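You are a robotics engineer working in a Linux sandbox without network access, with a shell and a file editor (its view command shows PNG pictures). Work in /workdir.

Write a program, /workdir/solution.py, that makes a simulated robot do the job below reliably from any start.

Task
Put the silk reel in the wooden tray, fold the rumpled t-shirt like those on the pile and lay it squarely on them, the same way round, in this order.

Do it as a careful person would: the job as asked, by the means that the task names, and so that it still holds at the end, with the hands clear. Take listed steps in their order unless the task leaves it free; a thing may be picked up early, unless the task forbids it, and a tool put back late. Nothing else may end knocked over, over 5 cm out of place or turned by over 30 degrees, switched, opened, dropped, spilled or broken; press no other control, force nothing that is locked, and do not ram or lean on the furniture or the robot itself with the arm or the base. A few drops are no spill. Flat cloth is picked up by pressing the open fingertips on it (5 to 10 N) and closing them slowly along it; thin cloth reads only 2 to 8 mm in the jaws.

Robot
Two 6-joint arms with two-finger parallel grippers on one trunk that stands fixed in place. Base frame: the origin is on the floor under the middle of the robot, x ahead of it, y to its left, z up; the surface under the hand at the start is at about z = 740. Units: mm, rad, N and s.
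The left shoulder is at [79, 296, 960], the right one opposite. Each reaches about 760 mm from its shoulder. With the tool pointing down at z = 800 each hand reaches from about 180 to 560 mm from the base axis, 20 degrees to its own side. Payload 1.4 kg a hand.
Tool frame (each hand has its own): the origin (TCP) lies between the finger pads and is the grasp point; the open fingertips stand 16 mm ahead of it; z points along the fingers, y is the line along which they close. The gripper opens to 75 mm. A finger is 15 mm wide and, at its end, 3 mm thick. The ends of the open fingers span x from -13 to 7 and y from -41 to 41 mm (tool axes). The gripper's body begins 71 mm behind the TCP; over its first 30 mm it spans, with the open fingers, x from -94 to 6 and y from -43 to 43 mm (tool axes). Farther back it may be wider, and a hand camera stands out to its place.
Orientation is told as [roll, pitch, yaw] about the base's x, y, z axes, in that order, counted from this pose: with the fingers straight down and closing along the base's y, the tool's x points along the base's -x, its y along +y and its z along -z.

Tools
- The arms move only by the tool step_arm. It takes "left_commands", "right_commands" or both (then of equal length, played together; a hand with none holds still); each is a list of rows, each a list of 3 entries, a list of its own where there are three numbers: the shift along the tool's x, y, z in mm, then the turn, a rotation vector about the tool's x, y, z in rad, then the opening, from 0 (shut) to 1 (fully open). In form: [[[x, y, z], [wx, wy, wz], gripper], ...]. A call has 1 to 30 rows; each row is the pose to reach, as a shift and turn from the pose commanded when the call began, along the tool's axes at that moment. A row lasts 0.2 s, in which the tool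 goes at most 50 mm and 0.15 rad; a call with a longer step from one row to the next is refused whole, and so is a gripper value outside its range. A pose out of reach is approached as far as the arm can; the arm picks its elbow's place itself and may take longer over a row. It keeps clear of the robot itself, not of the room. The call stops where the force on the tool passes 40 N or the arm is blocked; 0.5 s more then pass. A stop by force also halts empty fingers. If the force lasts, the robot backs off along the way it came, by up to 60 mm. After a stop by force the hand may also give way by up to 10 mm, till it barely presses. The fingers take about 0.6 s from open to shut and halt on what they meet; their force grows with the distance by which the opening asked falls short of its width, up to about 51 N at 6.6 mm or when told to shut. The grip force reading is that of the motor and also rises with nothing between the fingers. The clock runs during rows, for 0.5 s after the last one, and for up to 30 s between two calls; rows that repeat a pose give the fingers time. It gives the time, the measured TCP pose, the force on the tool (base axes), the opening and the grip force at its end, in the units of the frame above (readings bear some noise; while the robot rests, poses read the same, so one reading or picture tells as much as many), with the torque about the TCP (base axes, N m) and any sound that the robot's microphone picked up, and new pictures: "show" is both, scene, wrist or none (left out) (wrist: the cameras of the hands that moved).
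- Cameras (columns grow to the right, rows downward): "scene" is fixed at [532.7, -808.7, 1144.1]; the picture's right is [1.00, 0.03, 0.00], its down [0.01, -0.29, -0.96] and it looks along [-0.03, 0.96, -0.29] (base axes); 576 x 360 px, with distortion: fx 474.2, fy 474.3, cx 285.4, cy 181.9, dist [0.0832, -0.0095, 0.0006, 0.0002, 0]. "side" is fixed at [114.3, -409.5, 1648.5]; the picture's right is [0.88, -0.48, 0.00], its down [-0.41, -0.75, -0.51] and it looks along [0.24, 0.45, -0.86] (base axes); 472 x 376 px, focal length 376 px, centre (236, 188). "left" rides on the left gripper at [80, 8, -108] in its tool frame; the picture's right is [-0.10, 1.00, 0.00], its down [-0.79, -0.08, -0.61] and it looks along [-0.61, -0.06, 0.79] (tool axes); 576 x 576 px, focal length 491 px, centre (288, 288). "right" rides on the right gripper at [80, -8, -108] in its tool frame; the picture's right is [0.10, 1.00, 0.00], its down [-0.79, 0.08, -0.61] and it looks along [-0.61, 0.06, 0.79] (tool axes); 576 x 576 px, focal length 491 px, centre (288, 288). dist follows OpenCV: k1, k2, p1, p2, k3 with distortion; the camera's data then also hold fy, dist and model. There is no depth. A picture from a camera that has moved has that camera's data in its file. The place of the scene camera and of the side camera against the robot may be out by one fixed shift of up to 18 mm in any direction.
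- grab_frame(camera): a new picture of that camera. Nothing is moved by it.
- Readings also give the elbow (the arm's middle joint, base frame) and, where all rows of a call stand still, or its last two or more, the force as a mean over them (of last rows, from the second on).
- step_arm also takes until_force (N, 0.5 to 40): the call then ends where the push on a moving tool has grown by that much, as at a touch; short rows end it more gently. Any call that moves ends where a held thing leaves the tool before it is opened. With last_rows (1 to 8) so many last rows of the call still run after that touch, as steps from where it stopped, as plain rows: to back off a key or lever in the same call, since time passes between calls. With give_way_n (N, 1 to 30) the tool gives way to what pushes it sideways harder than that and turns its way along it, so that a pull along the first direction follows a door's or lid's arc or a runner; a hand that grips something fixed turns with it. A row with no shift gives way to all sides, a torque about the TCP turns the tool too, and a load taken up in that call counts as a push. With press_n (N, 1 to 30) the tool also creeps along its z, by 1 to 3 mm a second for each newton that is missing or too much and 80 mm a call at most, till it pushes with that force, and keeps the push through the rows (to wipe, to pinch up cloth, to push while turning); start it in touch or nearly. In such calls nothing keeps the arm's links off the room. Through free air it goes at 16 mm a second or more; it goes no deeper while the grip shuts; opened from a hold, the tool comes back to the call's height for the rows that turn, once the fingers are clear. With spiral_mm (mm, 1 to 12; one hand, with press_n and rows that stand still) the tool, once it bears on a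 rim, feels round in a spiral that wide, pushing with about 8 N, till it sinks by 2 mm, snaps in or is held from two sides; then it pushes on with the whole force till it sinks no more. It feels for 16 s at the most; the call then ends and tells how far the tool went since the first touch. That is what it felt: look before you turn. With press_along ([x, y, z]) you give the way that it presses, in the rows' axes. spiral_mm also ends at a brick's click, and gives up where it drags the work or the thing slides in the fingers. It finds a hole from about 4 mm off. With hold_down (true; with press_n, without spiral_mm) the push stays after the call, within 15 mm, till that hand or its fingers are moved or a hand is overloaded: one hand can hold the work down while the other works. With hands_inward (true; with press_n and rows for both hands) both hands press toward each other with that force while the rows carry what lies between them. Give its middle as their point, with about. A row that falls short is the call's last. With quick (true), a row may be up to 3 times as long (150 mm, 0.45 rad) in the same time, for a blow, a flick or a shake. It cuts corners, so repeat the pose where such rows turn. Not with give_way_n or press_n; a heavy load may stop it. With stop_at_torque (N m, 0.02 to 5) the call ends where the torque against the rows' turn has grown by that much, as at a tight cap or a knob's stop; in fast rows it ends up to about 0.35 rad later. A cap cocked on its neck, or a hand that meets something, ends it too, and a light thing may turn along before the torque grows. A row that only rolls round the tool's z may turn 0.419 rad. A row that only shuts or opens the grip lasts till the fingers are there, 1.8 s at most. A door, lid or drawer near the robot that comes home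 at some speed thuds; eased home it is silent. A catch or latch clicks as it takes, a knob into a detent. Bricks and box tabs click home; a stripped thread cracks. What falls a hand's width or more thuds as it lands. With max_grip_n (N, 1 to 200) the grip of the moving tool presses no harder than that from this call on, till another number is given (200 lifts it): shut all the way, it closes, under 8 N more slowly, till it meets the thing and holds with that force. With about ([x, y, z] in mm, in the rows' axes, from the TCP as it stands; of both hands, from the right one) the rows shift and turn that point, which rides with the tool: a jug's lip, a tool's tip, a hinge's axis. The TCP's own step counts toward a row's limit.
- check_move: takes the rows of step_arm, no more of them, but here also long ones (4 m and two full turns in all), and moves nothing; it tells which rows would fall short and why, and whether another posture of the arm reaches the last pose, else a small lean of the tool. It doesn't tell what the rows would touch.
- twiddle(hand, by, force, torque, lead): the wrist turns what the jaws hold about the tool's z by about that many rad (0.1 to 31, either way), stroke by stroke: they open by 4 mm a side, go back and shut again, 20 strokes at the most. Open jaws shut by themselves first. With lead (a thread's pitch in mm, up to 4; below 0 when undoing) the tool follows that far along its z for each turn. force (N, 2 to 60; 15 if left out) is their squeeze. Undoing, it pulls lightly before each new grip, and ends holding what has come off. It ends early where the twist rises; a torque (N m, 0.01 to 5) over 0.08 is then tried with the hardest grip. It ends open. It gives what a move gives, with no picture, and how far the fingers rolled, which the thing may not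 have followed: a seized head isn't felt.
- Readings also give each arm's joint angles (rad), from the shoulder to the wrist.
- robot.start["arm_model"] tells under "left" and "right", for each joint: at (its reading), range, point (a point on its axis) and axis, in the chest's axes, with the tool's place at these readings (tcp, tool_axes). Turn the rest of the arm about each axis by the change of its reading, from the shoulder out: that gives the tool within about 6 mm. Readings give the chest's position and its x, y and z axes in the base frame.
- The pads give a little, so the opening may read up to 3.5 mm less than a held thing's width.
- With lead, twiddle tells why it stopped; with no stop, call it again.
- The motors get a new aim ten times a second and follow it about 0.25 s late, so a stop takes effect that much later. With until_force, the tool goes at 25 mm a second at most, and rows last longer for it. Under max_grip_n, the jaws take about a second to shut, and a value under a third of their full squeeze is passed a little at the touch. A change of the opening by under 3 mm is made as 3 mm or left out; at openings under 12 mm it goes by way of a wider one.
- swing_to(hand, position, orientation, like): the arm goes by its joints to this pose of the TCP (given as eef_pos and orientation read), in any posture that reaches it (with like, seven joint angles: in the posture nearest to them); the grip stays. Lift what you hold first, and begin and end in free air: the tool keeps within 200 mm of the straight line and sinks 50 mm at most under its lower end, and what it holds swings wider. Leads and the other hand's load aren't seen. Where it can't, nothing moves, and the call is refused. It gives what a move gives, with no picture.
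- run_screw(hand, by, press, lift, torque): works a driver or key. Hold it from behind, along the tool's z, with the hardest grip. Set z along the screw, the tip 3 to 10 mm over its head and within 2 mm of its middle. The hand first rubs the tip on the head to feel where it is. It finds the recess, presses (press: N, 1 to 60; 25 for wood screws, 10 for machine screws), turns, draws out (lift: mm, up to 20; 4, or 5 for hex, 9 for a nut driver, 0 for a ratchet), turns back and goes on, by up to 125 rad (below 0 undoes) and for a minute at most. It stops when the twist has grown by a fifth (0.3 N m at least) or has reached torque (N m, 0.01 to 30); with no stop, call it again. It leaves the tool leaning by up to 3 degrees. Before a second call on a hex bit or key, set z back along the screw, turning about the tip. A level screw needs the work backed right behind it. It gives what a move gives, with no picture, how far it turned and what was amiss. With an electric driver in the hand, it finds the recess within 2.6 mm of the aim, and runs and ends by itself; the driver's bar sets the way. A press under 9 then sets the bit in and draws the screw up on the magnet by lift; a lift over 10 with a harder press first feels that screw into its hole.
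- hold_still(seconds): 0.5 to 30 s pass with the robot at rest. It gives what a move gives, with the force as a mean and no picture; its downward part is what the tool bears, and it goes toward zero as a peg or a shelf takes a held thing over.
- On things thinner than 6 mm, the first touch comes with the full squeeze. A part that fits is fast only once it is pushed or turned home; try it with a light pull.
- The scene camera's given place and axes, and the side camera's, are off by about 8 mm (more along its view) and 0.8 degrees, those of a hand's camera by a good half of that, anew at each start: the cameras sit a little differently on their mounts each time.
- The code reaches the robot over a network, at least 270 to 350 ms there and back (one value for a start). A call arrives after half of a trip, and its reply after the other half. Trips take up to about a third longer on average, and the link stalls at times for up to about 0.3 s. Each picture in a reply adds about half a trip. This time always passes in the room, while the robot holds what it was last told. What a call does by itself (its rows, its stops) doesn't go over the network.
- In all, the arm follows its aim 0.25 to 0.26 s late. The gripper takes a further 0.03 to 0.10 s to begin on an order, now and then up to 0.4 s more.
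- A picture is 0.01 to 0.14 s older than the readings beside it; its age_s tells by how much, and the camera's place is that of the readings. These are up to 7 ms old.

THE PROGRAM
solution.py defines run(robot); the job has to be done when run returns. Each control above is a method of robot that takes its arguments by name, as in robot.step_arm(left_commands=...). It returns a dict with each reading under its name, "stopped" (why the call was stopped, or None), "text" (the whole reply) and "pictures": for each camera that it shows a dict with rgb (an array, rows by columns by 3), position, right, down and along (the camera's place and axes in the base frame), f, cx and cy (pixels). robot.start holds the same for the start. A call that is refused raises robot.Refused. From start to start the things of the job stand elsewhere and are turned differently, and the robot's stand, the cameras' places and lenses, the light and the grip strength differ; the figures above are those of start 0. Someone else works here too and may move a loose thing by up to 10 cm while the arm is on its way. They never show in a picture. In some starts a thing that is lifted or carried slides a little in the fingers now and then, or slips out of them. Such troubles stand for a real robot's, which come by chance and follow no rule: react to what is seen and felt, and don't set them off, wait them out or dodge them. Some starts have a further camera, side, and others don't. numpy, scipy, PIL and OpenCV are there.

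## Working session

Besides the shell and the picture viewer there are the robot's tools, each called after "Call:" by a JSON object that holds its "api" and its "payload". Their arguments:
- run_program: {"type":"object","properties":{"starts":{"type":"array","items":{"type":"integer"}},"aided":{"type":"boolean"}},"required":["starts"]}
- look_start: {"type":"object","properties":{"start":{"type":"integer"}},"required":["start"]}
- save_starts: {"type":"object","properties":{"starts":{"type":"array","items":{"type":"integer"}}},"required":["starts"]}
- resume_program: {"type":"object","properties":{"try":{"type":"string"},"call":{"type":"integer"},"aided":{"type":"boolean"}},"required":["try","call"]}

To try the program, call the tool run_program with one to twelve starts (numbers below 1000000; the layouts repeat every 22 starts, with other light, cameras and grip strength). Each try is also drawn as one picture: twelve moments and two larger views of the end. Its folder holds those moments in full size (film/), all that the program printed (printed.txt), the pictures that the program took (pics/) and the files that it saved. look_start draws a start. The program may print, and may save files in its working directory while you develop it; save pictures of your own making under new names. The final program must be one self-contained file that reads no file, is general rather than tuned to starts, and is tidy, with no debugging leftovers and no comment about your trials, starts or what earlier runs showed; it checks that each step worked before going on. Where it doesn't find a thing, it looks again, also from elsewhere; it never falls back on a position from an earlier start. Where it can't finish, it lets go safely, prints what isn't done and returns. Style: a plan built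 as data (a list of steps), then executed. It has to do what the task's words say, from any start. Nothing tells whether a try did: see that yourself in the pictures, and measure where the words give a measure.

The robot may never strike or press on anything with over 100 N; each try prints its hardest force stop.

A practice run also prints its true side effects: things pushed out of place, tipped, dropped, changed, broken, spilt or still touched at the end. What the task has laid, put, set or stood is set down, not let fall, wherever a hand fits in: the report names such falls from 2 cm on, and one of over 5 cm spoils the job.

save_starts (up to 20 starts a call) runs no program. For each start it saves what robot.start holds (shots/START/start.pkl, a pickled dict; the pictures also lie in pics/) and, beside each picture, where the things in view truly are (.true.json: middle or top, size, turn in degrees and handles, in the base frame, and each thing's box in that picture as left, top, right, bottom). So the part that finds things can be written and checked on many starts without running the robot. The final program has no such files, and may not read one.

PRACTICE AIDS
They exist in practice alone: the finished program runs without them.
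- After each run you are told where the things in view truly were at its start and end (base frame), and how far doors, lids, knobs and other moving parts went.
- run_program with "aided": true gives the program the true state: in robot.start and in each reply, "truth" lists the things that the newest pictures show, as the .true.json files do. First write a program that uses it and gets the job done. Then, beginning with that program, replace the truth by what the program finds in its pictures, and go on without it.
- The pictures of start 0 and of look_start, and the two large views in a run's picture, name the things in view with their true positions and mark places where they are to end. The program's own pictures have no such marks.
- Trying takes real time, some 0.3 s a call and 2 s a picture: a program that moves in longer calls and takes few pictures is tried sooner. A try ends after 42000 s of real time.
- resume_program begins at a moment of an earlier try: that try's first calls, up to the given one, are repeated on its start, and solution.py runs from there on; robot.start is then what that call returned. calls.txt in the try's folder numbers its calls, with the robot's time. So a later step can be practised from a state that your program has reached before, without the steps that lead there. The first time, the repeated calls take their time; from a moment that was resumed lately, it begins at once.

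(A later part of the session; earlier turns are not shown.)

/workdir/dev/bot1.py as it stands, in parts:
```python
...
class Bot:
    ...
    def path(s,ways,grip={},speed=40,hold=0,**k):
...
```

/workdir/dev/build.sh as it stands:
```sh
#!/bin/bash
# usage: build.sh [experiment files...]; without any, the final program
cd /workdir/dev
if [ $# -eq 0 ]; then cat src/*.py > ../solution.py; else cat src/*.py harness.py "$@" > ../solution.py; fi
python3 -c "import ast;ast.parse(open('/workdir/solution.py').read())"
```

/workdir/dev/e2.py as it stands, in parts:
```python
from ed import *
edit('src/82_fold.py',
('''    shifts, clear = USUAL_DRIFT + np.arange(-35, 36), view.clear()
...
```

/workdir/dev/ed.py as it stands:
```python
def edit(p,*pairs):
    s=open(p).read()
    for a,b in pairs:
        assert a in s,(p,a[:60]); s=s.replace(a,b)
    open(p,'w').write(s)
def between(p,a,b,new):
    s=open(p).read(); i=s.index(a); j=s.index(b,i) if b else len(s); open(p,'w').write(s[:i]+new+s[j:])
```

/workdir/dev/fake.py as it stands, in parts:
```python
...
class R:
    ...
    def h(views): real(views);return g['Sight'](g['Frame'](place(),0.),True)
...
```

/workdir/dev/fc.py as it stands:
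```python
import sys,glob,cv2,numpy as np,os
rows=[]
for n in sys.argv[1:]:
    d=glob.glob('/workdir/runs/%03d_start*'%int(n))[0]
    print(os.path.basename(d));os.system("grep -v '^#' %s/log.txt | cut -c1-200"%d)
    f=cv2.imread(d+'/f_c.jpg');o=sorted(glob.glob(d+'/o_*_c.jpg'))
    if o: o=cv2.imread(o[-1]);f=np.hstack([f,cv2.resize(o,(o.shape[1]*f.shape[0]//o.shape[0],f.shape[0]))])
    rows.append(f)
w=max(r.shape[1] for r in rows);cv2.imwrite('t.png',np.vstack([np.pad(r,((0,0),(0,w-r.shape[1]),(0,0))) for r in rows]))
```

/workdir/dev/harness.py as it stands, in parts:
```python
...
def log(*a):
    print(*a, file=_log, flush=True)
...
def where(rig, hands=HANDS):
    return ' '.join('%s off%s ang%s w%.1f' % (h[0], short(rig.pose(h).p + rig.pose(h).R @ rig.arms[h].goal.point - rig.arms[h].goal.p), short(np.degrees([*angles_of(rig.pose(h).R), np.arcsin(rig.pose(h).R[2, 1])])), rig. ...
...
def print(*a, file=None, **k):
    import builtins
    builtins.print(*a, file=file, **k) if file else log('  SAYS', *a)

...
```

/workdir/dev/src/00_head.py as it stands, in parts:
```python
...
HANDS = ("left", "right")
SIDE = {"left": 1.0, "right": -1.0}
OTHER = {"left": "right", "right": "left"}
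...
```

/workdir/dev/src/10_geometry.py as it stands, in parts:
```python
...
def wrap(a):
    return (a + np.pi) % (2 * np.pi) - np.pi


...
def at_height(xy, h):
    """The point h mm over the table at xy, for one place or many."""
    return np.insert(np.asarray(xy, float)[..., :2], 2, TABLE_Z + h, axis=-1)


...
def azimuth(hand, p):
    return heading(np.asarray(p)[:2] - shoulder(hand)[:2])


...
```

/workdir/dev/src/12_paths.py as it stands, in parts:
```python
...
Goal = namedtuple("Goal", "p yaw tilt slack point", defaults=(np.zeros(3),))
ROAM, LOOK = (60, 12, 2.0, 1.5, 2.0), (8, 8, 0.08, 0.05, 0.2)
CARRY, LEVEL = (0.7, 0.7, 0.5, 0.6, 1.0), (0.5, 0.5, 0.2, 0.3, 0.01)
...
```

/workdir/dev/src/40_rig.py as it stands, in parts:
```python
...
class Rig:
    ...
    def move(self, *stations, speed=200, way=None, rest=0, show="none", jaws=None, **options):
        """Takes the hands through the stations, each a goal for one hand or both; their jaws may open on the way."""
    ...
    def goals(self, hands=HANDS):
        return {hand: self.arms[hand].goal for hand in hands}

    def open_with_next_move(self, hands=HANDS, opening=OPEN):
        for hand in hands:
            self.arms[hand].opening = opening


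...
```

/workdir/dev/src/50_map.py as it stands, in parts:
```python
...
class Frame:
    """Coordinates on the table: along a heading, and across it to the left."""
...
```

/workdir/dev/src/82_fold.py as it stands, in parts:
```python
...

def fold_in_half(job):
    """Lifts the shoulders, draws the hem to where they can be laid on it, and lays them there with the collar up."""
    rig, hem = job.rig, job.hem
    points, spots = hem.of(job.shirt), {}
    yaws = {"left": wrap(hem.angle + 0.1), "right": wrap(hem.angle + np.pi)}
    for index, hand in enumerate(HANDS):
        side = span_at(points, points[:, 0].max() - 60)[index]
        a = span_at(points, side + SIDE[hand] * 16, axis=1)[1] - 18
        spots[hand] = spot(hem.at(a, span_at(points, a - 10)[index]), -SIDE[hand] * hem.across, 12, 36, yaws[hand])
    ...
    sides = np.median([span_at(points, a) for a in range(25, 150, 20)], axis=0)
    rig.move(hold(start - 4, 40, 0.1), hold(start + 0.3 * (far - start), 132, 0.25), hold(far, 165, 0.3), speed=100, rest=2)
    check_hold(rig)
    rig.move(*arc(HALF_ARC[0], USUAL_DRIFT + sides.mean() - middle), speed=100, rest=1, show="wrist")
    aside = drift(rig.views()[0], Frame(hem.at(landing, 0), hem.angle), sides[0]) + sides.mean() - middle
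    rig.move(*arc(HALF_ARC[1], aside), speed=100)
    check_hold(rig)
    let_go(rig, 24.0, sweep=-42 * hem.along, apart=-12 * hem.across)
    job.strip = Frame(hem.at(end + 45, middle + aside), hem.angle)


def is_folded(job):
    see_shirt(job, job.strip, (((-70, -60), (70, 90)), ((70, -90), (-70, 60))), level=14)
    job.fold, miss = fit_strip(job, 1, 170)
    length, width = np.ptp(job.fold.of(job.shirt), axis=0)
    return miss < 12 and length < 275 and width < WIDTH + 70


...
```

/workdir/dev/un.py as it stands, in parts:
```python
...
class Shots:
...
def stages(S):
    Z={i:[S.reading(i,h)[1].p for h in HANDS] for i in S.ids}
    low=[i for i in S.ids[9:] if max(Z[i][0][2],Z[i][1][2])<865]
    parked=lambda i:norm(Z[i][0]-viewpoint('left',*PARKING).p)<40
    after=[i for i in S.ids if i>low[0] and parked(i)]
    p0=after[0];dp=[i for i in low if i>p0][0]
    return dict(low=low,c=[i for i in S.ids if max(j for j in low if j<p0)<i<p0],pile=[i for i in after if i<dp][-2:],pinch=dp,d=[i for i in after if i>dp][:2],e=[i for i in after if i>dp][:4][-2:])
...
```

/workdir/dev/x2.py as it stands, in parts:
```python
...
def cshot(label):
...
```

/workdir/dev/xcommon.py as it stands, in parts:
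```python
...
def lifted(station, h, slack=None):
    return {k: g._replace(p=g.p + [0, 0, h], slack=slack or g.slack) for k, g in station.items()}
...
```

Call:
{"api": "resume_program", "payload": {"try": "105_start264", "call": 128, "aided": true}}

```text
start 264: the program ran to its end; ended at 299 s after 38 calls; force stops 0; side effects: none; picture: runs/112_start264/film.png
truly, at the start (base frame, mm): silk reel middle [666.0, -145.0, 761.0], turned -50.0 degrees; wooden tray top [285.0, 405.0, 744.0], turned -107.0 degrees; rumpled t-shirt middle [372.0, 119.0, 748.0], its own corners (two of the hem, then the upper outer ends) [[300.0, 270.0, 742.0], [173.0, 49.0, 742.0], [415.0, -121.0, 743.0], [429.0, 317.0, 741.0]], the middle of its top edge [547.0, 110.0, 742.0], 67% lying open; folded yellow t-shirt middle [338.0, -267.0, 771.0], turned -89.0 degrees; wooden tray middle [285.0, 405.0, 750.0], turned -107.0 degrees; folded yellow t-shirt middle [349.0, -274.0, 750.0], turned -91.0 degrees; neck disc middle [319.0, -555.0, 744.0], turned -90.0 degrees; shoulder piece middle [222.0, -555.0, 753.0], turned -77.0 degrees; form slice middle [318.0, -672.0, 753.0], turned -95.0 degrees; bun foot middle [221.0, -672.0, 754.0], turned -78.0 degrees; form slice middle [418.0, -672.0, 753.0], turned -97.0 degrees; form slice middle [315.0, -794.0, 753.0], turned -100.0 degrees
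truly, at the end (base frame, mm): silk reel middle [283.0, 407.0, 766.0], turned 56.0 degrees; wooden tray top [285.0, 405.0, 744.0], turned -107.0 degrees; rumpled t-shirt middle [537.0, -3.0, 752.0], its own corners (two of the hem, then the upper outer ends) [[541.0, 73.0, 749.0], [593.0, 43.0, 746.0], [507.0, 54.0, 755.0], [585.0, 35.0, 748.0]], the middle of its top edge [604.0, 103.0, 742.0], 30% lying open; folded yellow t-shirt middle [338.0, -267.0, 771.0], turned -89.0 degrees; folded yellow t-shirt middle [349.0, -274.0, 750.0], turned -91.0 degrees; wooden tray middle [285.0, 405.0, 750.0], turned -107.0 degrees
```

```bash
cd /workdir/dev; python3 fc.py 111 112 | grep -v 'matches\|^C t\|fit\|pause'
```

```text
105_start264 B TRIES=1; INW=2; RAKE=(85, -55, 28, 22) 
  pinch l-0 r-2 l off[6,-4,0] ang[-120,1,2] w4.0 r off[-6,2,-1] ang[62,5,2] w4.0
  hold l off[4,-1,-6] ang[-119,4,13] w4.0 r off[-6,1,-3] ang[57,7,4] w4.0
  drift 24.0
  hold l off[15,-5,5] ang[-24,21,-21] w3.6 r off[-7,6,3] ang[-34,-3,36] w3.6
  film down neck [43,55] 35.0 top 61.0 l[26,-43,29] r[21,99,27]
  film open neck [42,54] 32.0 top 58.0 l[27,-49,28] r[21,99,25]
  film swept neck [13,58] 29.0 top 58.0 l[-11,-71,25] r[-21,121,27]
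  film up neck [6,60] 33.0 top 60.0 l[-12,-71,105] r[-19,118,99]
   JUMP 0.94 [0, 1, 5] 11
  film rake0 neck [6,60] 33.0 top 60.0 l[12,-118,209] r[84,25,28]
  film raked neck [-81,94] 39.0 top 56.0 l[11,-120,211] r[-53,24,80]
  seen 4 area 40 a -200..45 [-54,123] [-82,130] [-107,112] [-85,82] sides [173,182,188,216] top 56 TRUE [[-161,3],[-132,58],[-137,-19],[-138,52],[-152,69]]
105_start264 B TRIES=1; INW=20; RAKE=(85, -55, 28, 22) 
  pinch l-0 r-2 l off[6,-5,0] ang[-120,1,2] w4.0 r off[-6,2,-1] ang[62,5,2] w4.0
  hold l off[2,-2,-2] ang[-119,3,14] w4.0 r off[-2,0,-2] ang[57,6,3] w4.0
  drift 24.0
  hold l off[6,-3,3] ang[-22,9,-24] w4.0 r off[-5,3,2] ang[-33,-3,35] w3.6
  film down neck [43,60] 29.0 top 53.0 l[29,-33,27] r[22,85,26]
  film open neck [42,53] 35.0 top 56.0 l[29,-35,27] r[20,87,25]
  film swept neck [18,49] 36.0 top 71.0 l[-12,-54,25] r[-21,100,27]
  film up neck [-68,36] 2.0 top 42.0 l[-12,-53,103] r[-17,99,95]
  film rake0 neck [-68,36] 2.0 top 41.0 l[11,-119,209] r[87,25,26]
  film raked neck [-68,36] 2.0 top 42.0 l[11,-120,210] r[-54,24,81]
  seen 4 area 41 a -135..97 [-88,97] [-88,109] [-86,110] [-82,109] sides [187,192,187,218] top 42 TRUE [[-79,-26],[-82,34],[-45,-44],[-71,32],[-139,11]]
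111_start264
112_start264
```

View /workdir/dev/t.png

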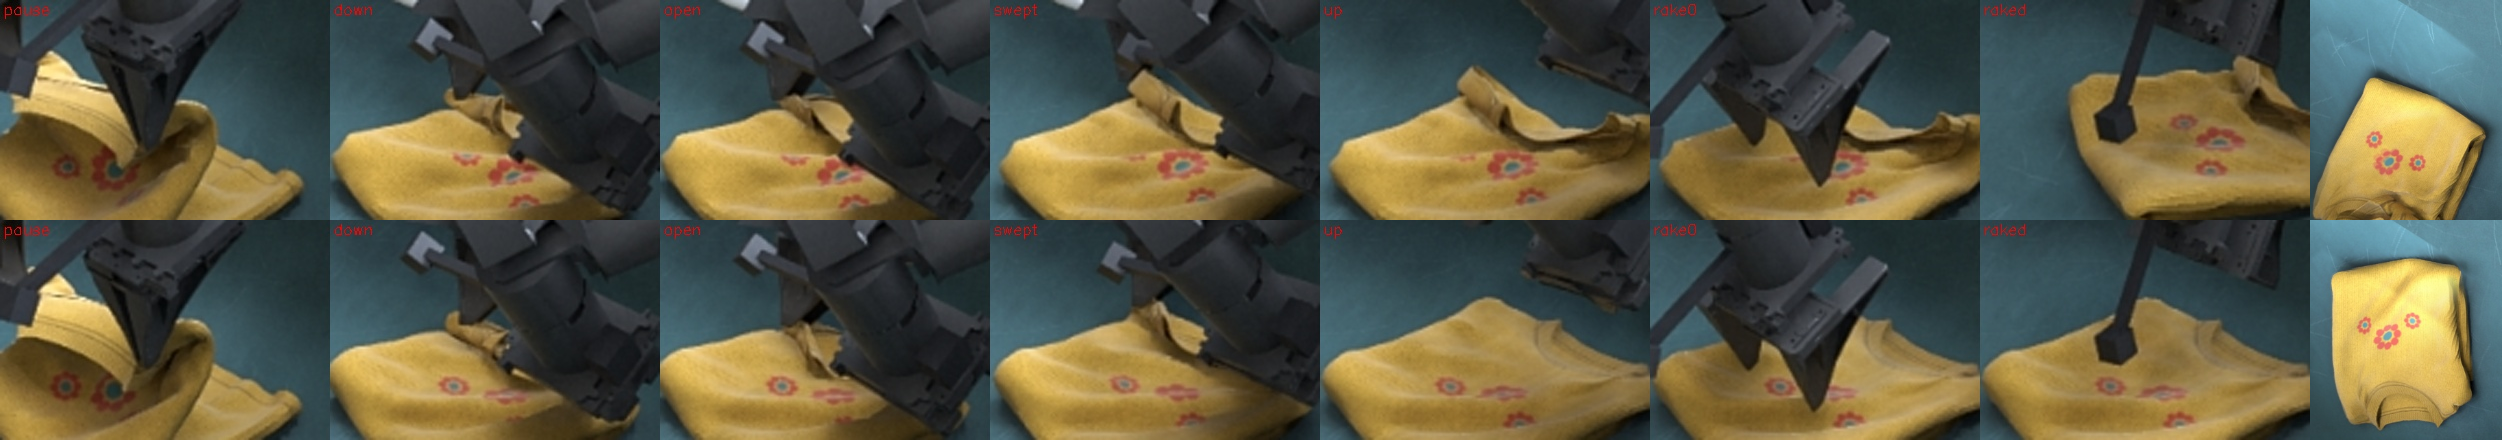

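```bash
cd /workdir/dev; tail -22 ../runs/111_start264/calls.txt; grep -n -B3 'film up' ../runs/111_start264/log.txt | cut -c1-100; cat >> x2.py <<'E'
def rake2(opening=40.0, h=(28, 24, 24), a1=-65, hold=True, who='right', tilt=0.3):
    rig = JOB.rig; F = Frame(JOB.strip.at(-53 - END, 0), JOB.strip.angle); other = OTHER[who]
    def at(a, h): return {who: Goal(at_height(F.at(a, 0), h), wrap(F.angle + np.pi), tilt, (0.7, 0.5, 0.3, 0.3, 0.05))}
    def down(h): return {other: Goal(at_height(F.at(140, -SIDE[other] * 45), h), azimuth(other, F.origin) - SIDE[other] * 0.8, 0.1, CARRY)}
    rig.open_with_next_move([who], opening); rig.open_with_next_move([other], 20.0)
    rig.move({**down(70), **at(80, h[0] + 55)}, speed=150, way=ROAM); rig.move({**down(4 if hold else 70), **at(80, h[0])}, speed=100); cshot('rake0'); log(where(rig))
    rig.move(at(0, h[1]), at(a1, h[2]), speed=80); cshot('rake1')
    rig.move(lifted(rig.goals(), 70), speed=120); cshot('raked'); rig.open_with_next_move()
E
cat > x3.py <<'E'
_cr = crelease
def crelease(): _cr(); rake2()
PLANS = {None: ("SRABC", "")}
E
./build.sh x1.py x2.py x3.py; timeout 550 python3 fake.py 0; grep -v '^#' /tmp/dry_start0/log.txt | sed -n '/film up/,/^D t/p' | cut -c1-150; ./build.sh x1.py x2.py
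```

```text
145 264.5 s grab_frame
146 265.3 s check_move
147 269.4 s step_arm
148 270.2 s grab_frame
149 271.6 s step_arm
150 272.0 s grab_frame
151 272.6 s check_move
152 273.9 s step_arm
153 274.2 s grab_frame
154 274.9 s check_move
155 276.7 s step_arm
156 277.0 s grab_frame
157 277.8 s check_move
158 282.2 s step_arm
159 282.6 s grab_frame
160 283.1 s check_move
161 286.2 s step_arm
162 286.6 s grab_frame
163 287.2 s check_move
164 290.4 s step_arm
165 291.3 s check_move
166 294.1 s step_arm
30-  film swept neck [13,58] 29.0 top 58.0 l[-11,-71,25] r[-21,121,27]
31-#27 step_arm real 14 t 276.7 w 23.8 23.8  
32-#28 grab_frame real 3 t None w None None  
33:  film up neck [6,60] 33.0 top 60.0 l[-12,-71,105] r[-19,118,99]
  film up neck [-25,-6] 2.0 top 54.0 l[-14,-71,110] r[-16,94,110]
  film rake0 neck [-25,-6] 2.0 top 54.0 l[138,-35,-4] r[78,13,24]
l off[-2,4,-8] ang[-63,24,39] w20.0 r off[1,2,-4] ang[82,21,0] w40.0
   JUMP 1.12 [4, 0, 5] 5
   JUMP 1.03 [4, 1, 4] 5
  film rake1 neck [-25,-6] 2.0 top 54.0 l[139,-33,1] r[-66,12,20]
  film raked neck [-25,-6] 2.0 top 54.0 l[141,-33,78] r[-66,12,101]
   JUMP 1.41 [0, 1, 4] 11
   JUMP 1.54 [0, 0, 5] 29
   JUMP 1.53 [0, 0, 5] 38
   JUMP 1.53 [0, 0, 5] 38
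   JUMP 1.87 [3, 0, 4] 11
   JUMP 0.97 [1, 0, 4] 29
   JUMP 0.97 [1, 0, 4] 38
   JUMP 0.97 [1, 0, 4] 38
   JUMP 1.13 [0, 1, 4] 29
   JUMP 1.13 [0, 1, 4] 38
   JUMP 1.13 [0, 1, 4] 38
  seen 6 area 93 a -189..175 [-262,-126] [-327,-15] [-342,2] [-309,-4] sides [225,367,290,320] top 54 TRUE [[-86,-314],[168,-291],[169,4],[-199,-235],
  fit -1 [111,-1] miss 1.6
```

```bash
cd /workdir/dev; python3 - <<'E'
from ed import *
between('x2.py','def rake2',None,'''def rake2(opening=14.0, h=(28, 24, 24), a1=-65, hold=True, turn=np.pi / 2, u=0):
    rig = JOB.rig; F = Frame(JOB.strip.at(-53 - END, 0), JOB.strip.angle)
    def at(a, h): return {'left': Goal(at_height(F.at(a, u), h), wrap(F.angle + turn), 0.3, CARRY)}
    def down(h): return {'right': Goal(at_height(F.at(150, 20), h), azimuth('right', F.origin) - 0.6, 0.3, CARRY)}
    rig.open_with_next_move(['left'], opening); rig.open_with_next_move(['right'], 40.0)
    rig.move({**down(70), **at(70, h[0] + 55)}, speed=150, way=ROAM); rig.move({**down(6 if hold else 70), **at(70, h[0])}, speed=100); cshot('rake0'); log(where(rig))
    rig.move(at(0, h[1]), at(a1, h[2]), speed=80); cshot('rake1')
    rig.move(lifted(rig.goals(), 70), speed=120); cshot('raked'); rig.open_with_next_move()
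''')
E
./build.sh x1.py x2.py x3.py; timeout 550 python3 fake.py 0; grep -v '^#' /tmp/dry_start0/log.txt | sed -n '/film up/,/^D t/p' | cut -c1-150; ./build.sh x1.py x2.py; cat > queue.txt <<'E'
111_start264 H - cshot('up'); rake2(); is_folded(JOB)
111_start264 H - cshot('up'); rake2(hold=False, h=(24, 28, 45)); is_folded(JOB)
E
```

```text
  film up neck [-25,-6] 2.0 top 54.0 l[-14,-71,110] r[-16,94,110]
  film rake0 neck [-25,-6] 2.0 top 54.0 l[71,10,19] r[149,36,2]
l off[-4,1,-9] ang[-33,27,-19] w14.0 r off[2,0,-4] ang[-15,-1,14] w40.0
  film rake1 neck [-25,-6] 2.0 top 54.0 l[-69,15,20] r[148,34,10]
  film raked neck [-25,-6] 2.0 top 54.0 l[-65,16,103] r[152,32,80]
  seen 6 area 93 a -189..175 [-262,-126] [-327,-15] [-342,2] [-309,-4] sides [225,367,290,320] top 54 TRUE [[-86,-314],[168,-291],[169,4],[-199,-235],
  fit -1 [111,-1] miss 1.6
```

Call:
{"api": "resume_program", "payload": {"try": "111_start264", "call": 155, "aided": true}}

```text
start 264: the program ran to its end; ended at 298 s after 18 calls; force stops 0; side effects: none; picture: runs/113_start264/film.png
truly, at the start (base frame, mm): silk reel middle [666.0, -145.0, 761.0], turned -50.0 degrees; wooden tray top [285.0, 405.0, 744.0], turned -107.0 degrees; rumpled t-shirt middle [372.0, 119.0, 748.0], its own corners (two of the hem, then the upper outer ends) [[300.0, 270.0, 742.0], [173.0, 49.0, 742.0], [415.0, -121.0, 743.0], [429.0, 317.0, 741.0]], the middle of its top edge [547.0, 110.0, 742.0], 67% lying open; folded yellow t-shirt middle [338.0, -267.0, 771.0], turned -89.0 degrees; wooden tray middle [285.0, 405.0, 750.0], turned -107.0 degrees; folded yellow t-shirt middle [349.0, -274.0, 750.0], turned -91.0 degrees; neck disc middle [319.0, -555.0, 744.0], turned -90.0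 degrees; shoulder piece middle [222.0, -555.0, 753.0], turned -77.0 degrees; form slice middle [318.0, -672.0, 753.0], turned -95.0 degrees; bun foot middle [221.0, -672.0, 754.0], turned -78.0 degrees; form slice middle [418.0, -672.0, 753.0], turned -97.0 degrees; form slice middle [315.0, -794.0, 753.0], turned -100.0 degrees
truly, at the end (base frame, mm): silk reel middle [283.0, 407.0, 766.0], turned 56.0 degrees; wooden tray top [285.0, 405.0, 744.0], turned -107.0 degrees; rumpled t-shirt middle [543.0, 3.0, 752.0], its own corners (two of the hem, then the upper outer ends) [[538.0, 80.0, 750.0], [589.0, 52.0, 746.0], [511.0, 55.0, 760.0], [583.0, 57.0, 747.0]], the middle of its top edge [604.0, 110.0, 742.0], 30% lying open; folded yellow t-shirt middle [338.0, -267.0, 771.0], turned -89.0 degrees; folded yellow t-shirt middle [349.0, -274.0, 750.0], turned -91.0 degrees; wooden tray middle [285.0, 405.0, 750.0], turned -107.0 degrees
```

Call:
{"api": "resume_program", "payload": {"try": "111_start264", "call": 155, "aided": true}}

```text
start 264: the program ran to its end; ended at 298 s after 18 calls; force stops 0; side effects: none; picture: runs/114_start264/film.png
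truly, at the start (base frame, mm): silk reel middle [666.0, -145.0, 761.0], turned -50.0 degrees; wooden tray top [285.0, 405.0, 744.0], turned -107.0 degrees; rumpled t-shirt middle [372.0, 119.0, 748.0], its own corners (two of the hem, then the upper outer ends) [[300.0, 270.0, 742.0], [173.0, 49.0, 742.0], [415.0, -121.0, 743.0], [429.0, 317.0, 741.0]], the middle of its top edge [547.0, 110.0, 742.0], 67% lying open; folded yellow t-shirt middle [338.0, -267.0, 771.0], turned -89.0 degrees; wooden tray middle [285.0, 405.0, 750.0], turned -107.0 degrees; folded yellow t-shirt middle [349.0, -274.0, 750.0], turned -91.0 degrees; neck disc middle [319.0, -555.0, 744.0], turned -90.0 degrees; shoulder piece middle [222.0, -555.0, 753.0], turned -77.0 degrees; form slice middle [318.0, -672.0, 753.0], turned -95.0 degrees; bun foot middle [221.0, -672.0, 754.0], turned -78.0 degrees; form slice middle [418.0, -672.0, 753.0], turned -97.0 degrees; form slice middle [315.0, -794.0, 753.0], turned -100.0 degrees
truly, at the end (base frame, mm): silk reel middle [283.0, 407.0, 766.0], turned 56.0 degrees; wooden tray top [285.0, 405.0, 744.0], turned -107.0 degrees; rumpled t-shirt middle [543.0, 3.0, 752.0], its own corners (two of the hem, then the upper outer ends) [[538.0, 80.0, 750.0], [589.0, 53.0, 746.0], [511.0, 55.0, 760.0], [583.0, 57.0, 747.0]], the middle of its top edge [604.0, 111.0, 742.0], 30% lying open; folded yellow t-shirt middle [338.0, -267.0, 771.0], turned -89.0 degrees; folded yellow t-shirt middle [349.0, -274.0, 750.0], turned -91.0 degrees; wooden tray middle [285.0, 405.0, 750.0], turned -107.0 degrees
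```

```bash
cd /workdir/dev; python3 fc.py 113 114 | grep -v 'matches\|^C t\|fit\|pause'
```

```text
111_start264 H cshot('up'); rake2(); is_folded(JOB) 
  film up neck [6,60] 33.0 top 60.0 l[-12,-71,105] r[-18,119,97]
  film rake0 neck [6,60] 33.0 top 60.0 l[71,24,27] r[152,44,4]
l off[-1,0,-1] ang[-26,28,-17] w13.7 r off[-2,-1,-2] ang[-8,-1,12] w39.6
  film rake1 neck [-73,32] 2.0 top 39.0 l[-63,23,25] r[150,46,4]
  film raked neck [-73,32] 2.0 top 39.0 l[-66,24,91] r[152,46,72]
  seen 4 area 41 a -153..95 [-54,88] [-94,104] [-85,112] [-77,119] sides [189,191,189,215] top 39 TRUE [[-83,-32],[-88,26],[-48,-41],[-88,18],[-144,7]]
111_start264 H cshot('up'); rake2(hold=False, h=(24, 28, 45)); is_folded(JOB) 
  film up neck [6,60] 33.0 top 60.0 l[-12,-71,105] r[-18,119,97]
  film rake0 neck [6,60] 33.0 top 60.0 l[72,24,23] r[151,44,66]
l off[-2,-1,-1] ang[-25,33,-25] w13.7 r off[-1,0,-4] ang[-11,1,11] w39.6
  film rake1 neck [-74,32] 2.0 top 39.0 l[-63,23,42] r[151,45,67]
  film raked neck [-74,32] 2.0 top 39.0 l[-65,24,112] r[151,46,137]
  seen 4 area 41 a -154..94 [-55,88] [-94,104] [-85,112] [-77,119] sides [189,191,190,215] top 39 TRUE [[-83,-32],[-88,25],[-48,-41],[-88,18],[-145,6]]
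113_start264
114_start264
```

View /workdir/dev/t.png

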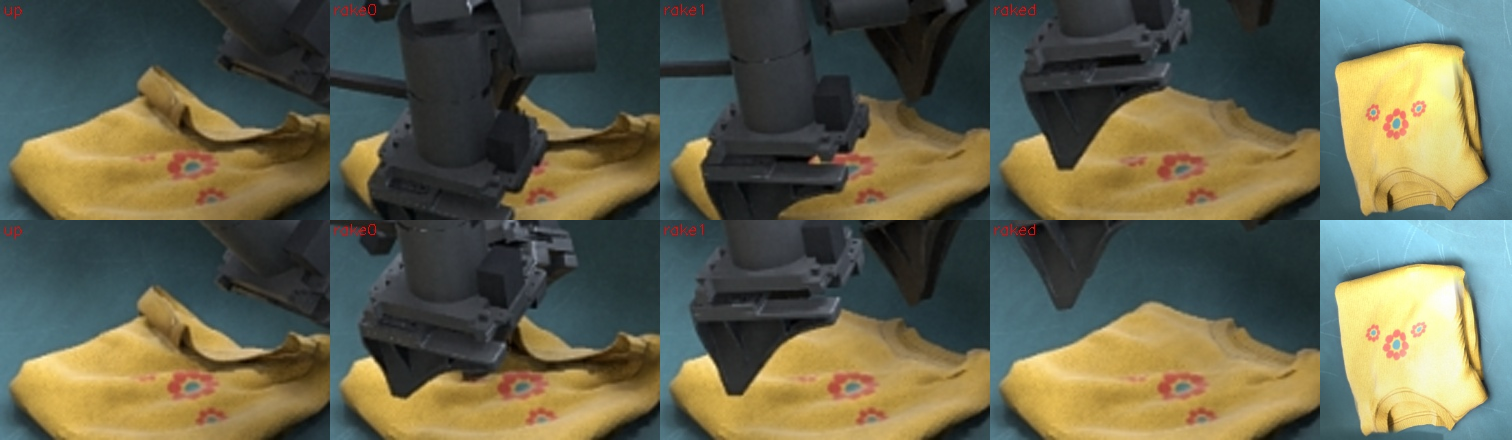

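```bash
cd /workdir/dev; python3 - <<'E'
from ed import *
edit('src/82_fold.py',
('''def fold_in_half(job):''','''def stroke_collar(rig, hem):
    """Holds the folded shirt down near its fold and strokes over its middle to the hem: a collar that stands up falls flat."""
    def station(a, h, held_at=6):
        return {"left": Goal(at_height(hem.at(a, 0), h), wrap(hem.angle + np.pi / 2), 0.3, CARRY),
                "right": Goal(at_height(hem.at(150, 20), held_at), azimuth("right", hem.origin) - 0.6, 0.3, CARRY)}

    rig.open_with_next_move(["left"], 14.0)
    rig.open_with_next_move(["right"], 40.0)
    rig.move(station(75, 80, 70), way=ROAM)
    rig.move(station(75, 25), station(0, 25), station(-65, 34), station(-65, 100, 76), speed=100)
    rig.open_with_next_move()


def fold_in_half(job):'''),
('''    job.strip = Frame(hem.at(end + 45, middle + aside), hem.angle)
''','''    job.strip = Frame(hem.at(end + 45, middle + aside), hem.angle)
    stroke_collar(rig, Frame(hem.at(landing, middle + aside), hem.angle))
'''))
E
python3 - <<'E'
import glob,cv2,numpy as np,os
T=[]
for d in sorted(glob.glob('/workdir/runs/*_start*')):
    b=int(os.path.basename(d)[:3]);n=int(d.split('start')[1])
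    if b>=92 and n%22 in (13,21):
        f=sorted(glob.glob(d+'/e_*_[DE].jpg'));c=sorted(glob.glob(d+'/o_*_c.jpg'))
        if len(f)>=2 and c:
            ims=[cv2.resize(cv2.imread(c[0])[::-1,::-1],(260,297))]+[cv2.imread(p) for p in f[-2:]]
            cv2.putText(ims[0],'%d/%d'%(b,n),(2,14),0,.5,(0,0,255),2);T.append(np.vstack(ims))
            print(b,n);os.system("grep 'spread\|exam' %s/log.txt | cut -c1-130"%d)
cv2.imwrite('t.png',np.hstack(T))
E
```

```text
BEFORE = 'drag(-10, 36); exam("drag")'
  spread ['left'] l off[-13,-5,0] ang[-3,63,-63] w6.2 r off[-2,10,-2] ang[-1,24,2] w7.9
  spread ['right'] l off[-1,1,-3] ang[0,52,-49] w50.4 r off[0,3,-2] ang[-4,25,-2] w7.9
  exam D top 49.0 z 15.0 box [[89,99],[-99,93],[-100,-103],[104,-70]] neck [91,7] own [[59,41],[51,-35],[31,44],[57,-3]] pile [0,0
  exam drag top 44.0 z 14.0 box [[111,93],[-81,98],[-102,-98],[105,-80]] neck [100,3] own [[72,35],[58,-37],[52,40],[69,-8]] pile 
  exam E top 39.0 z 13.0 box [[110,93],[-85,99],[-104,-97],[104,-80]] neck [100,3] own [[72,35],[57,-37],[52,40],[69,-8]] pile [0,
BEFORE = 'drag(-10, 36); exam("drag")'
  spread ['left'] l off[-13,-5,-2] ang[-5,64,-62] w8.0 r off[-2,5,0] ang[-4,24,2] w8.0
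  spread ['right'] l off[-2,1,-2] ang[-4,54,-47] w49.6 r off[-2,5,-2] ang[-7,23,-1] w8.0
  exam D top 51.0 z 15.0 box [[91,104],[-117,84],[-84,-98],[106,-62]] neck [94,40] own [[43,40],[39,-20],[27,44],[8,12]] pile [0,0
  exam drag top 40.0 z 13.0 box [[100,104],[-108,81],[-83,-98],[125,-46]] neck [96,40] own [[51,40],[53,-21],[38,48],[21,12]] pile
  exam E top 37.0 z 12.0 box [[99,104],[-116,81],[-86,-97],[113,-60]] neck [97,40] own [[51,39],[52,-21],[36,49],[21,12]] pile [0,
  spread ['left'] l off[-17,-8,1] ang[-4,63,-63] w8.2 r off[-1,11,-2] ang[-2,24,3] w8.2
  spread ['right'] l off[-1,2,-5] ang[-1,53,-48] w49.9 r off[-3,3,-2] ang[-5,24,-2] w8.2
  exam D top 47.0 z 14.0 box [[90,84],[-102,90],[-109,-106],[87,-107]] neck [95,-13] own [[64,25],[44,-38],[20,33],[8,-9]] pile [0
  exam E top 39.0 z 12.0 box [[-104,89],[-113,-106],[87,-106],[91,84]] neck [95,-14] own [[64,25],[44,-38],[20,33],[8,-9]] pile [0
  spread ['left'] l off[-13,-6,-2] ang[-6,64,-62] w7.7 r off[0,10,-2] ang[-4,24,3] w7.9
  spread ['right'] l off[-1,1,0] ang[-4,54,-47] w49.9 r off[1,5,-1] ang[-7,24,-2] w7.9
  exam D top 44.0 z 16.0 box [[78,78],[-91,93],[-117,-81],[79,-86]] neck [74,-4] own [[58,-6],[68,-33],[4,34],[4,7]] pile [0,0] pr
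  exam E top 43.0 z 15.0 box [[-98,94],[-114,-90],[79,-85],[77,81]] neck [73,-2] own [[58,-5],[68,-33],[3,36],[4,7]] pile [0,0] pr
  spread ['left'] l off[-14,-6,-2] ang[-3,63,-63] w7.8 r off[1,8,-2] ang[-2,24,2] w8.4
  spread ['right'] l off[0,0,-2] ang[-1,53,-49] w50.0 r off[-1,4,-1] ang[-5,24,-2] w8.4
  exam D top 49.0 z 14.0 box [[80,100],[-105,102],[-105,-97],[88,-93]] neck [94,13] own [[69,58],[49,-36],[24,38],[0,4]] pile [0,0
  exam E top 39.0 z 12.0 box [[81,102],[-109,102],[-112,-98],[89,-93]] neck [94,15] own [[69,57],[49,-36],[24,38],[0,4]] pile [0,0
  spread ['left'] l off[-15,-6,-1] ang[-5,64,-63] w8.2 r off[-2,9,0] ang[-4,24,3] w7.2
  spread ['right'] l off[-2,0,0] ang[-3,54,-47] w50.2 r off[-2,7,-2] ang[-7,24,-2] w7.2
  exam D top 43.0 z 15.0 box [[-113,103],[-132,-62],[52,-89],[71,83]] neck [66,5] own [[59,11],[58,-19],[-6,45],[-8,-23]] pile [0,
  exam E top 37.0 z 12.0 box [[-115,104],[-131,-67],[50,-88],[70,86]] neck [66,7] own [[59,12],[58,-19],[-7,50],[-9,-20]] pile [0,
97 233
97 241
104 255
104 263
105 277
105 285<stdin>:10: SyntaxWarning: invalid escape sequence '\|'
```

View /workdir/dev/t.png

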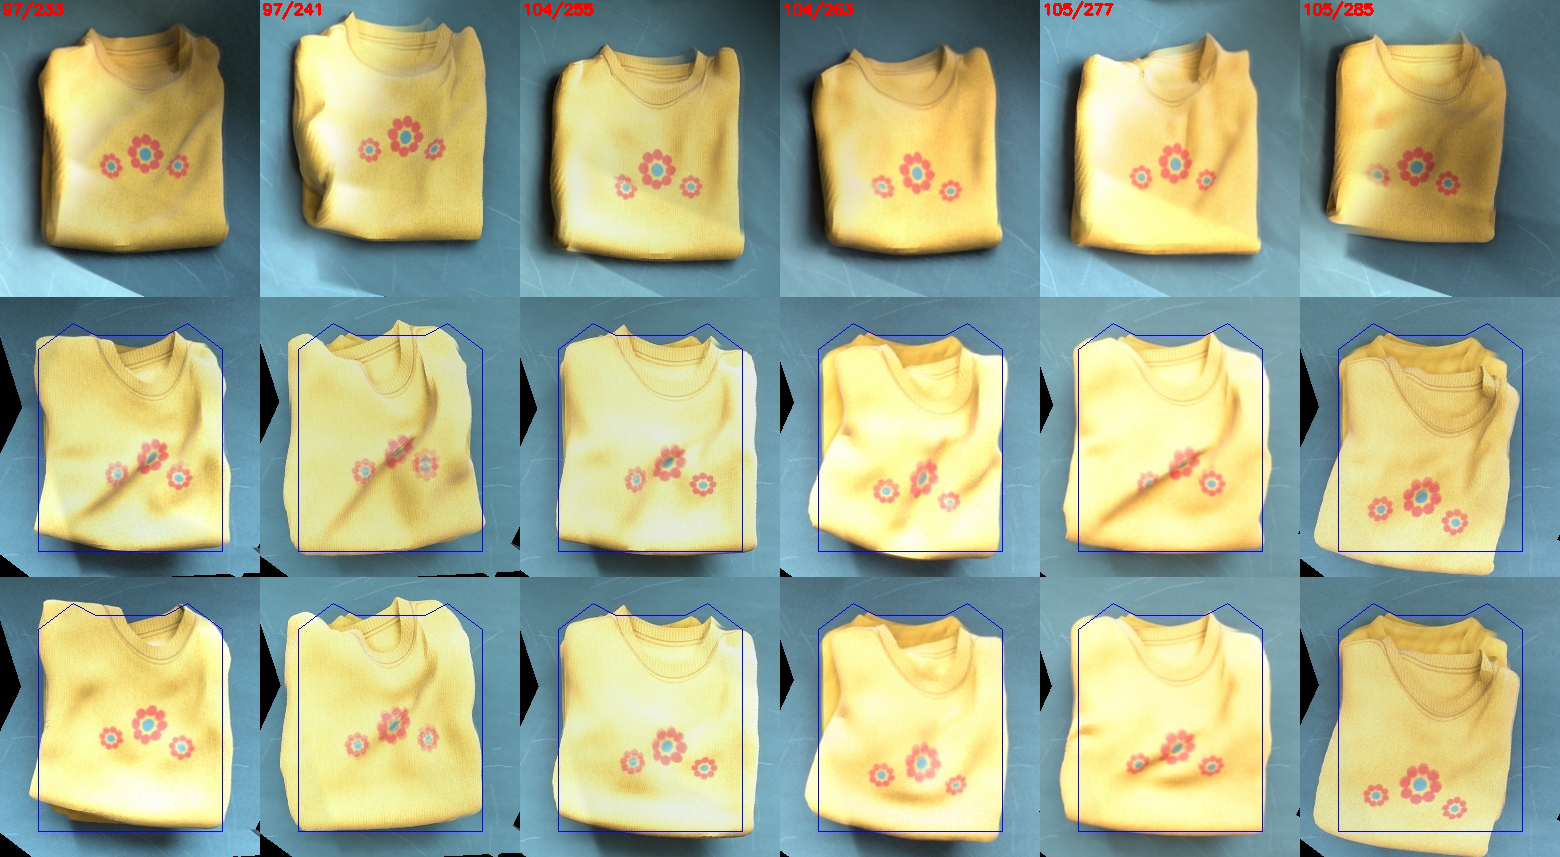

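View /workdir/dev/u.png

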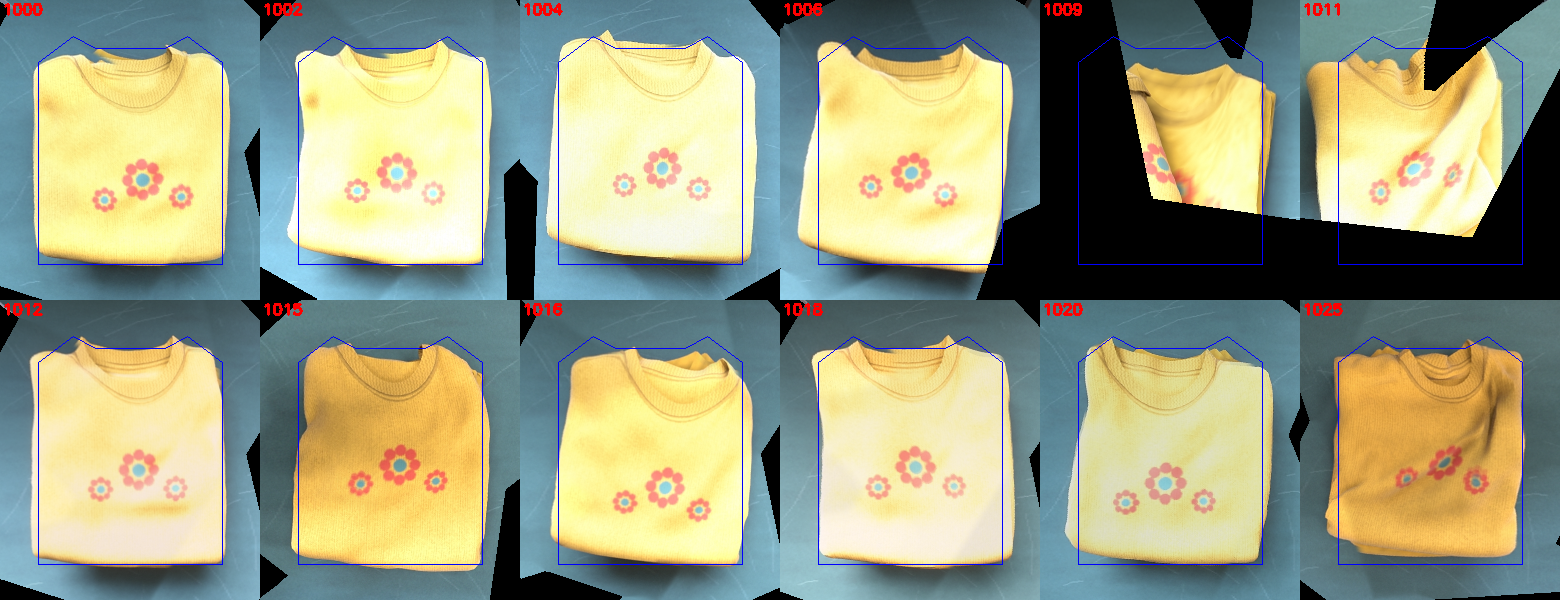

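```bash
cd /workdir/dev; sed -n 145,215p ../runs/106_start1011/calls.txt | grep -v check_move | awk '{printf "%s:%s:%s  ", $1,$2,substr($4,1,5)}'; echo; cat ../runs/106_start1011/printed.txt; ls ../runs/106_start1011/film; python3 - <<'E'
from un import *
S=Shots('/workdir/runs/106_start1011');st=stages(S);print(st,S.ids)
ims=[cv2.imread('%s/pics/%03d_right.png'%(S.d,i))[:400] for i in st['d']]+[cv2.imread('%s/pics/%03d_%s.png'%(S.d,st['pinch'],h))[:400,100:476] for h in HANDS]
cv2.imwrite('t.png',np.hstack(ims))
E
grep -v '^#' ../runs/105_start285/log.txt | sed -n '/^C t/,$p' | cut -c1-200; grep '^#1[56]' ../runs/105_start285/log.txt | cut -c1-70
```

```text
147:266.3:step_  149:272.0:step_  151:274.9:step_  153:279.8:step_  155:281.9:step_  157:283.6:step_  158:285.8:step_  159:293.6:step_  161:296.6:step_  162:297.8:step_  166:301.0:step_  168:303.7:step_  170:306.2:step_  172:307.7:step_  173:309.8:step_  174:313.1:step_  176:315.6:step_  179:320.0:step_  181:324.6:step_  183:328.2:step_  184:330.4:step_  186:333.0:step_  188:335.6:step_  189:337.5:step_  191:339.8:step_  192:340.8:step_  194:342.9:step_  196:347.8:step_  198:350.6:step_  200:354.9:step_  204:363.4:step_  206:367.1:step_  208:369.4:step_  210:372.6:step_  212:375.6:step_  214:379.4:step_  
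Did not manage to lay it on the pile.
Could not lay it on the pile: the shirt is not to be seen.
Could not lay it on the pile: the shirt is not to be seen.
Not done: lay it on the pile; smooth it
00_0s.png
01_22s.png
02_48s.png
03_75s.png
04_96s.png
05_126s.png
06_162s.png
07_203s.png
08_266s.png
09_348s.png
10_431s.png
11_514s.png
{'low': [96, 127, 154, 167, 186, 203], 'c': [175, 179], 'pile': [182, 184], 'pinch': 186, 'd': [233, 236], 'e': [247, 264]} [0, 4, 7, 9, 12, 14, 17, 19, 22, 25, 27, 30, 32, 35, 44, 55, 58, 60, 69, 80, 83, 85, 88, 90, 93, 96, 118, 122, 124, 127, 145, 151, 154, 167, 175, 179, 182, 184, 186, 203, 233, 236, 238, 242, 244, 247, 249, 251, 253, 255, 257, 259, 262, 264, 266, 268, 270, 272, 274, 277, 279, 281, 283, 285, 287, 289, 291, 294, 296, 300, 302, 304, 306, 309, 311, 313, 315, 317, 319, 321, 323, 325, 328, 330, 332, 334, 336, 338, 340, 342, 344, 347, 349, 351]
C t 212.8
  pinch l-6 r-6 l off[6,-8,-3] ang[-138,-5,3] w4.1 r off[-6,3,1] ang[46,4,2] w4.8
  hold l off[2,0,-1] ang[-135,1,8] w3.8 r off[-2,1,-1] ang[41,2,3] w4.3
  drift 7.0
  hold l off[1,-2,1] ang[-39,17,-12] w3.8 r off[-4,4,1] ang[-50,-15,20] w4.3
  seen 4 area 36 a -119..95 [-100,78] [-103,82] [-106,80] [-106,72] sides [165,190,166,202] top 45 TRUE [[-98,-21],[-108,5],[-31,-74],[-30,16],[-113,-26]]
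  fit -5 [90,-21] miss 1.8
D t 260.0
   pile [378,-477] 1  true [388,-467,771]
155 step_arm real 127 t 283.4 w 22.1 18.7 stopped in row 7 (left hand): the held thing left the tool; the commanded pose is now the measured one {'stopped in row 7 (left hand)': 'the held thing left t
  pinch l+4 r-4 l off[17,-12,2] ang[48,-12,-5] w8.9 r off[0,16,7] ang[19,21,3] w8.2
  hold l off[4,-7,-1] ang[36,0,-17] w8.4 r off[-6,8,0] ang[33,28,17] w7.7
167 step_arm real 145 t 306.6 w 8.2 7.4  {'the right upper arm leant on something, up to 5 N': ''}
  spread ['left'] l off[-15,-6,-1] ang[-5,64,-63] w8.2 r off[-2,9,0] ang[-4,24,3] w7.2
  spread ['right'] l off[-2,0,0] ang[-3,54,-47] w50.2 r off[-2,7,-2] ang[-7,24,-2] w7.2
  overhang [21,24]
  exam D top 43.0 z 15.0 box [[-113,103],[-132,-62],[52,-89],[71,83]] neck [66,5] own [[59,11],[58,-19],[-6,45],[-8,-23]] pile [0,0] print [-67,14]1776 [-67,14]3091
E t 341.4
  overhang [23,26]
  SAYS Did not manage to smooth it.
  overhang [25,24]
  overhang [25,24]
  exam E top 37.0 z 12.0 box [[-115,104],[-131,-67],[50,-88],[70,86]] neck [66,7] own [[59,12],[58,-19],[-7,50],[-9,-20]] pile [0,0] print [-70,18]1518 [-72,17]3032
#16 step_arm real 2 t 22.8 w 74.9 74.9  
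#151 step_arm real 3 t 275.6 w 71.8 61.9  
#153 step_arm real 19 t 277.2 w 71.8 61.9  
#154 step_arm real 52 t 279.2 w 71.5 61.7  
#156 swing_to real 32 t 284.4 w 19.4 18.7  
#157 swing_to real 40 t 285.4 w 19.4 18.7  
#159 step_arm real 74 t 287.3 w 19.7 18.7  
#160 step_arm real 86 t 289.3 w 19.4 18.7  
#161 step_arm real 370 t 295.5 w 8.9 8.2  
#163 step_arm real 77 t 298.0 w 8.6 7.9  
#165 step_arm real 98 t 301.4 w 8.4 7.7  
#169 step_arm real 92 t 310.2 w 8.2 7.2  
```

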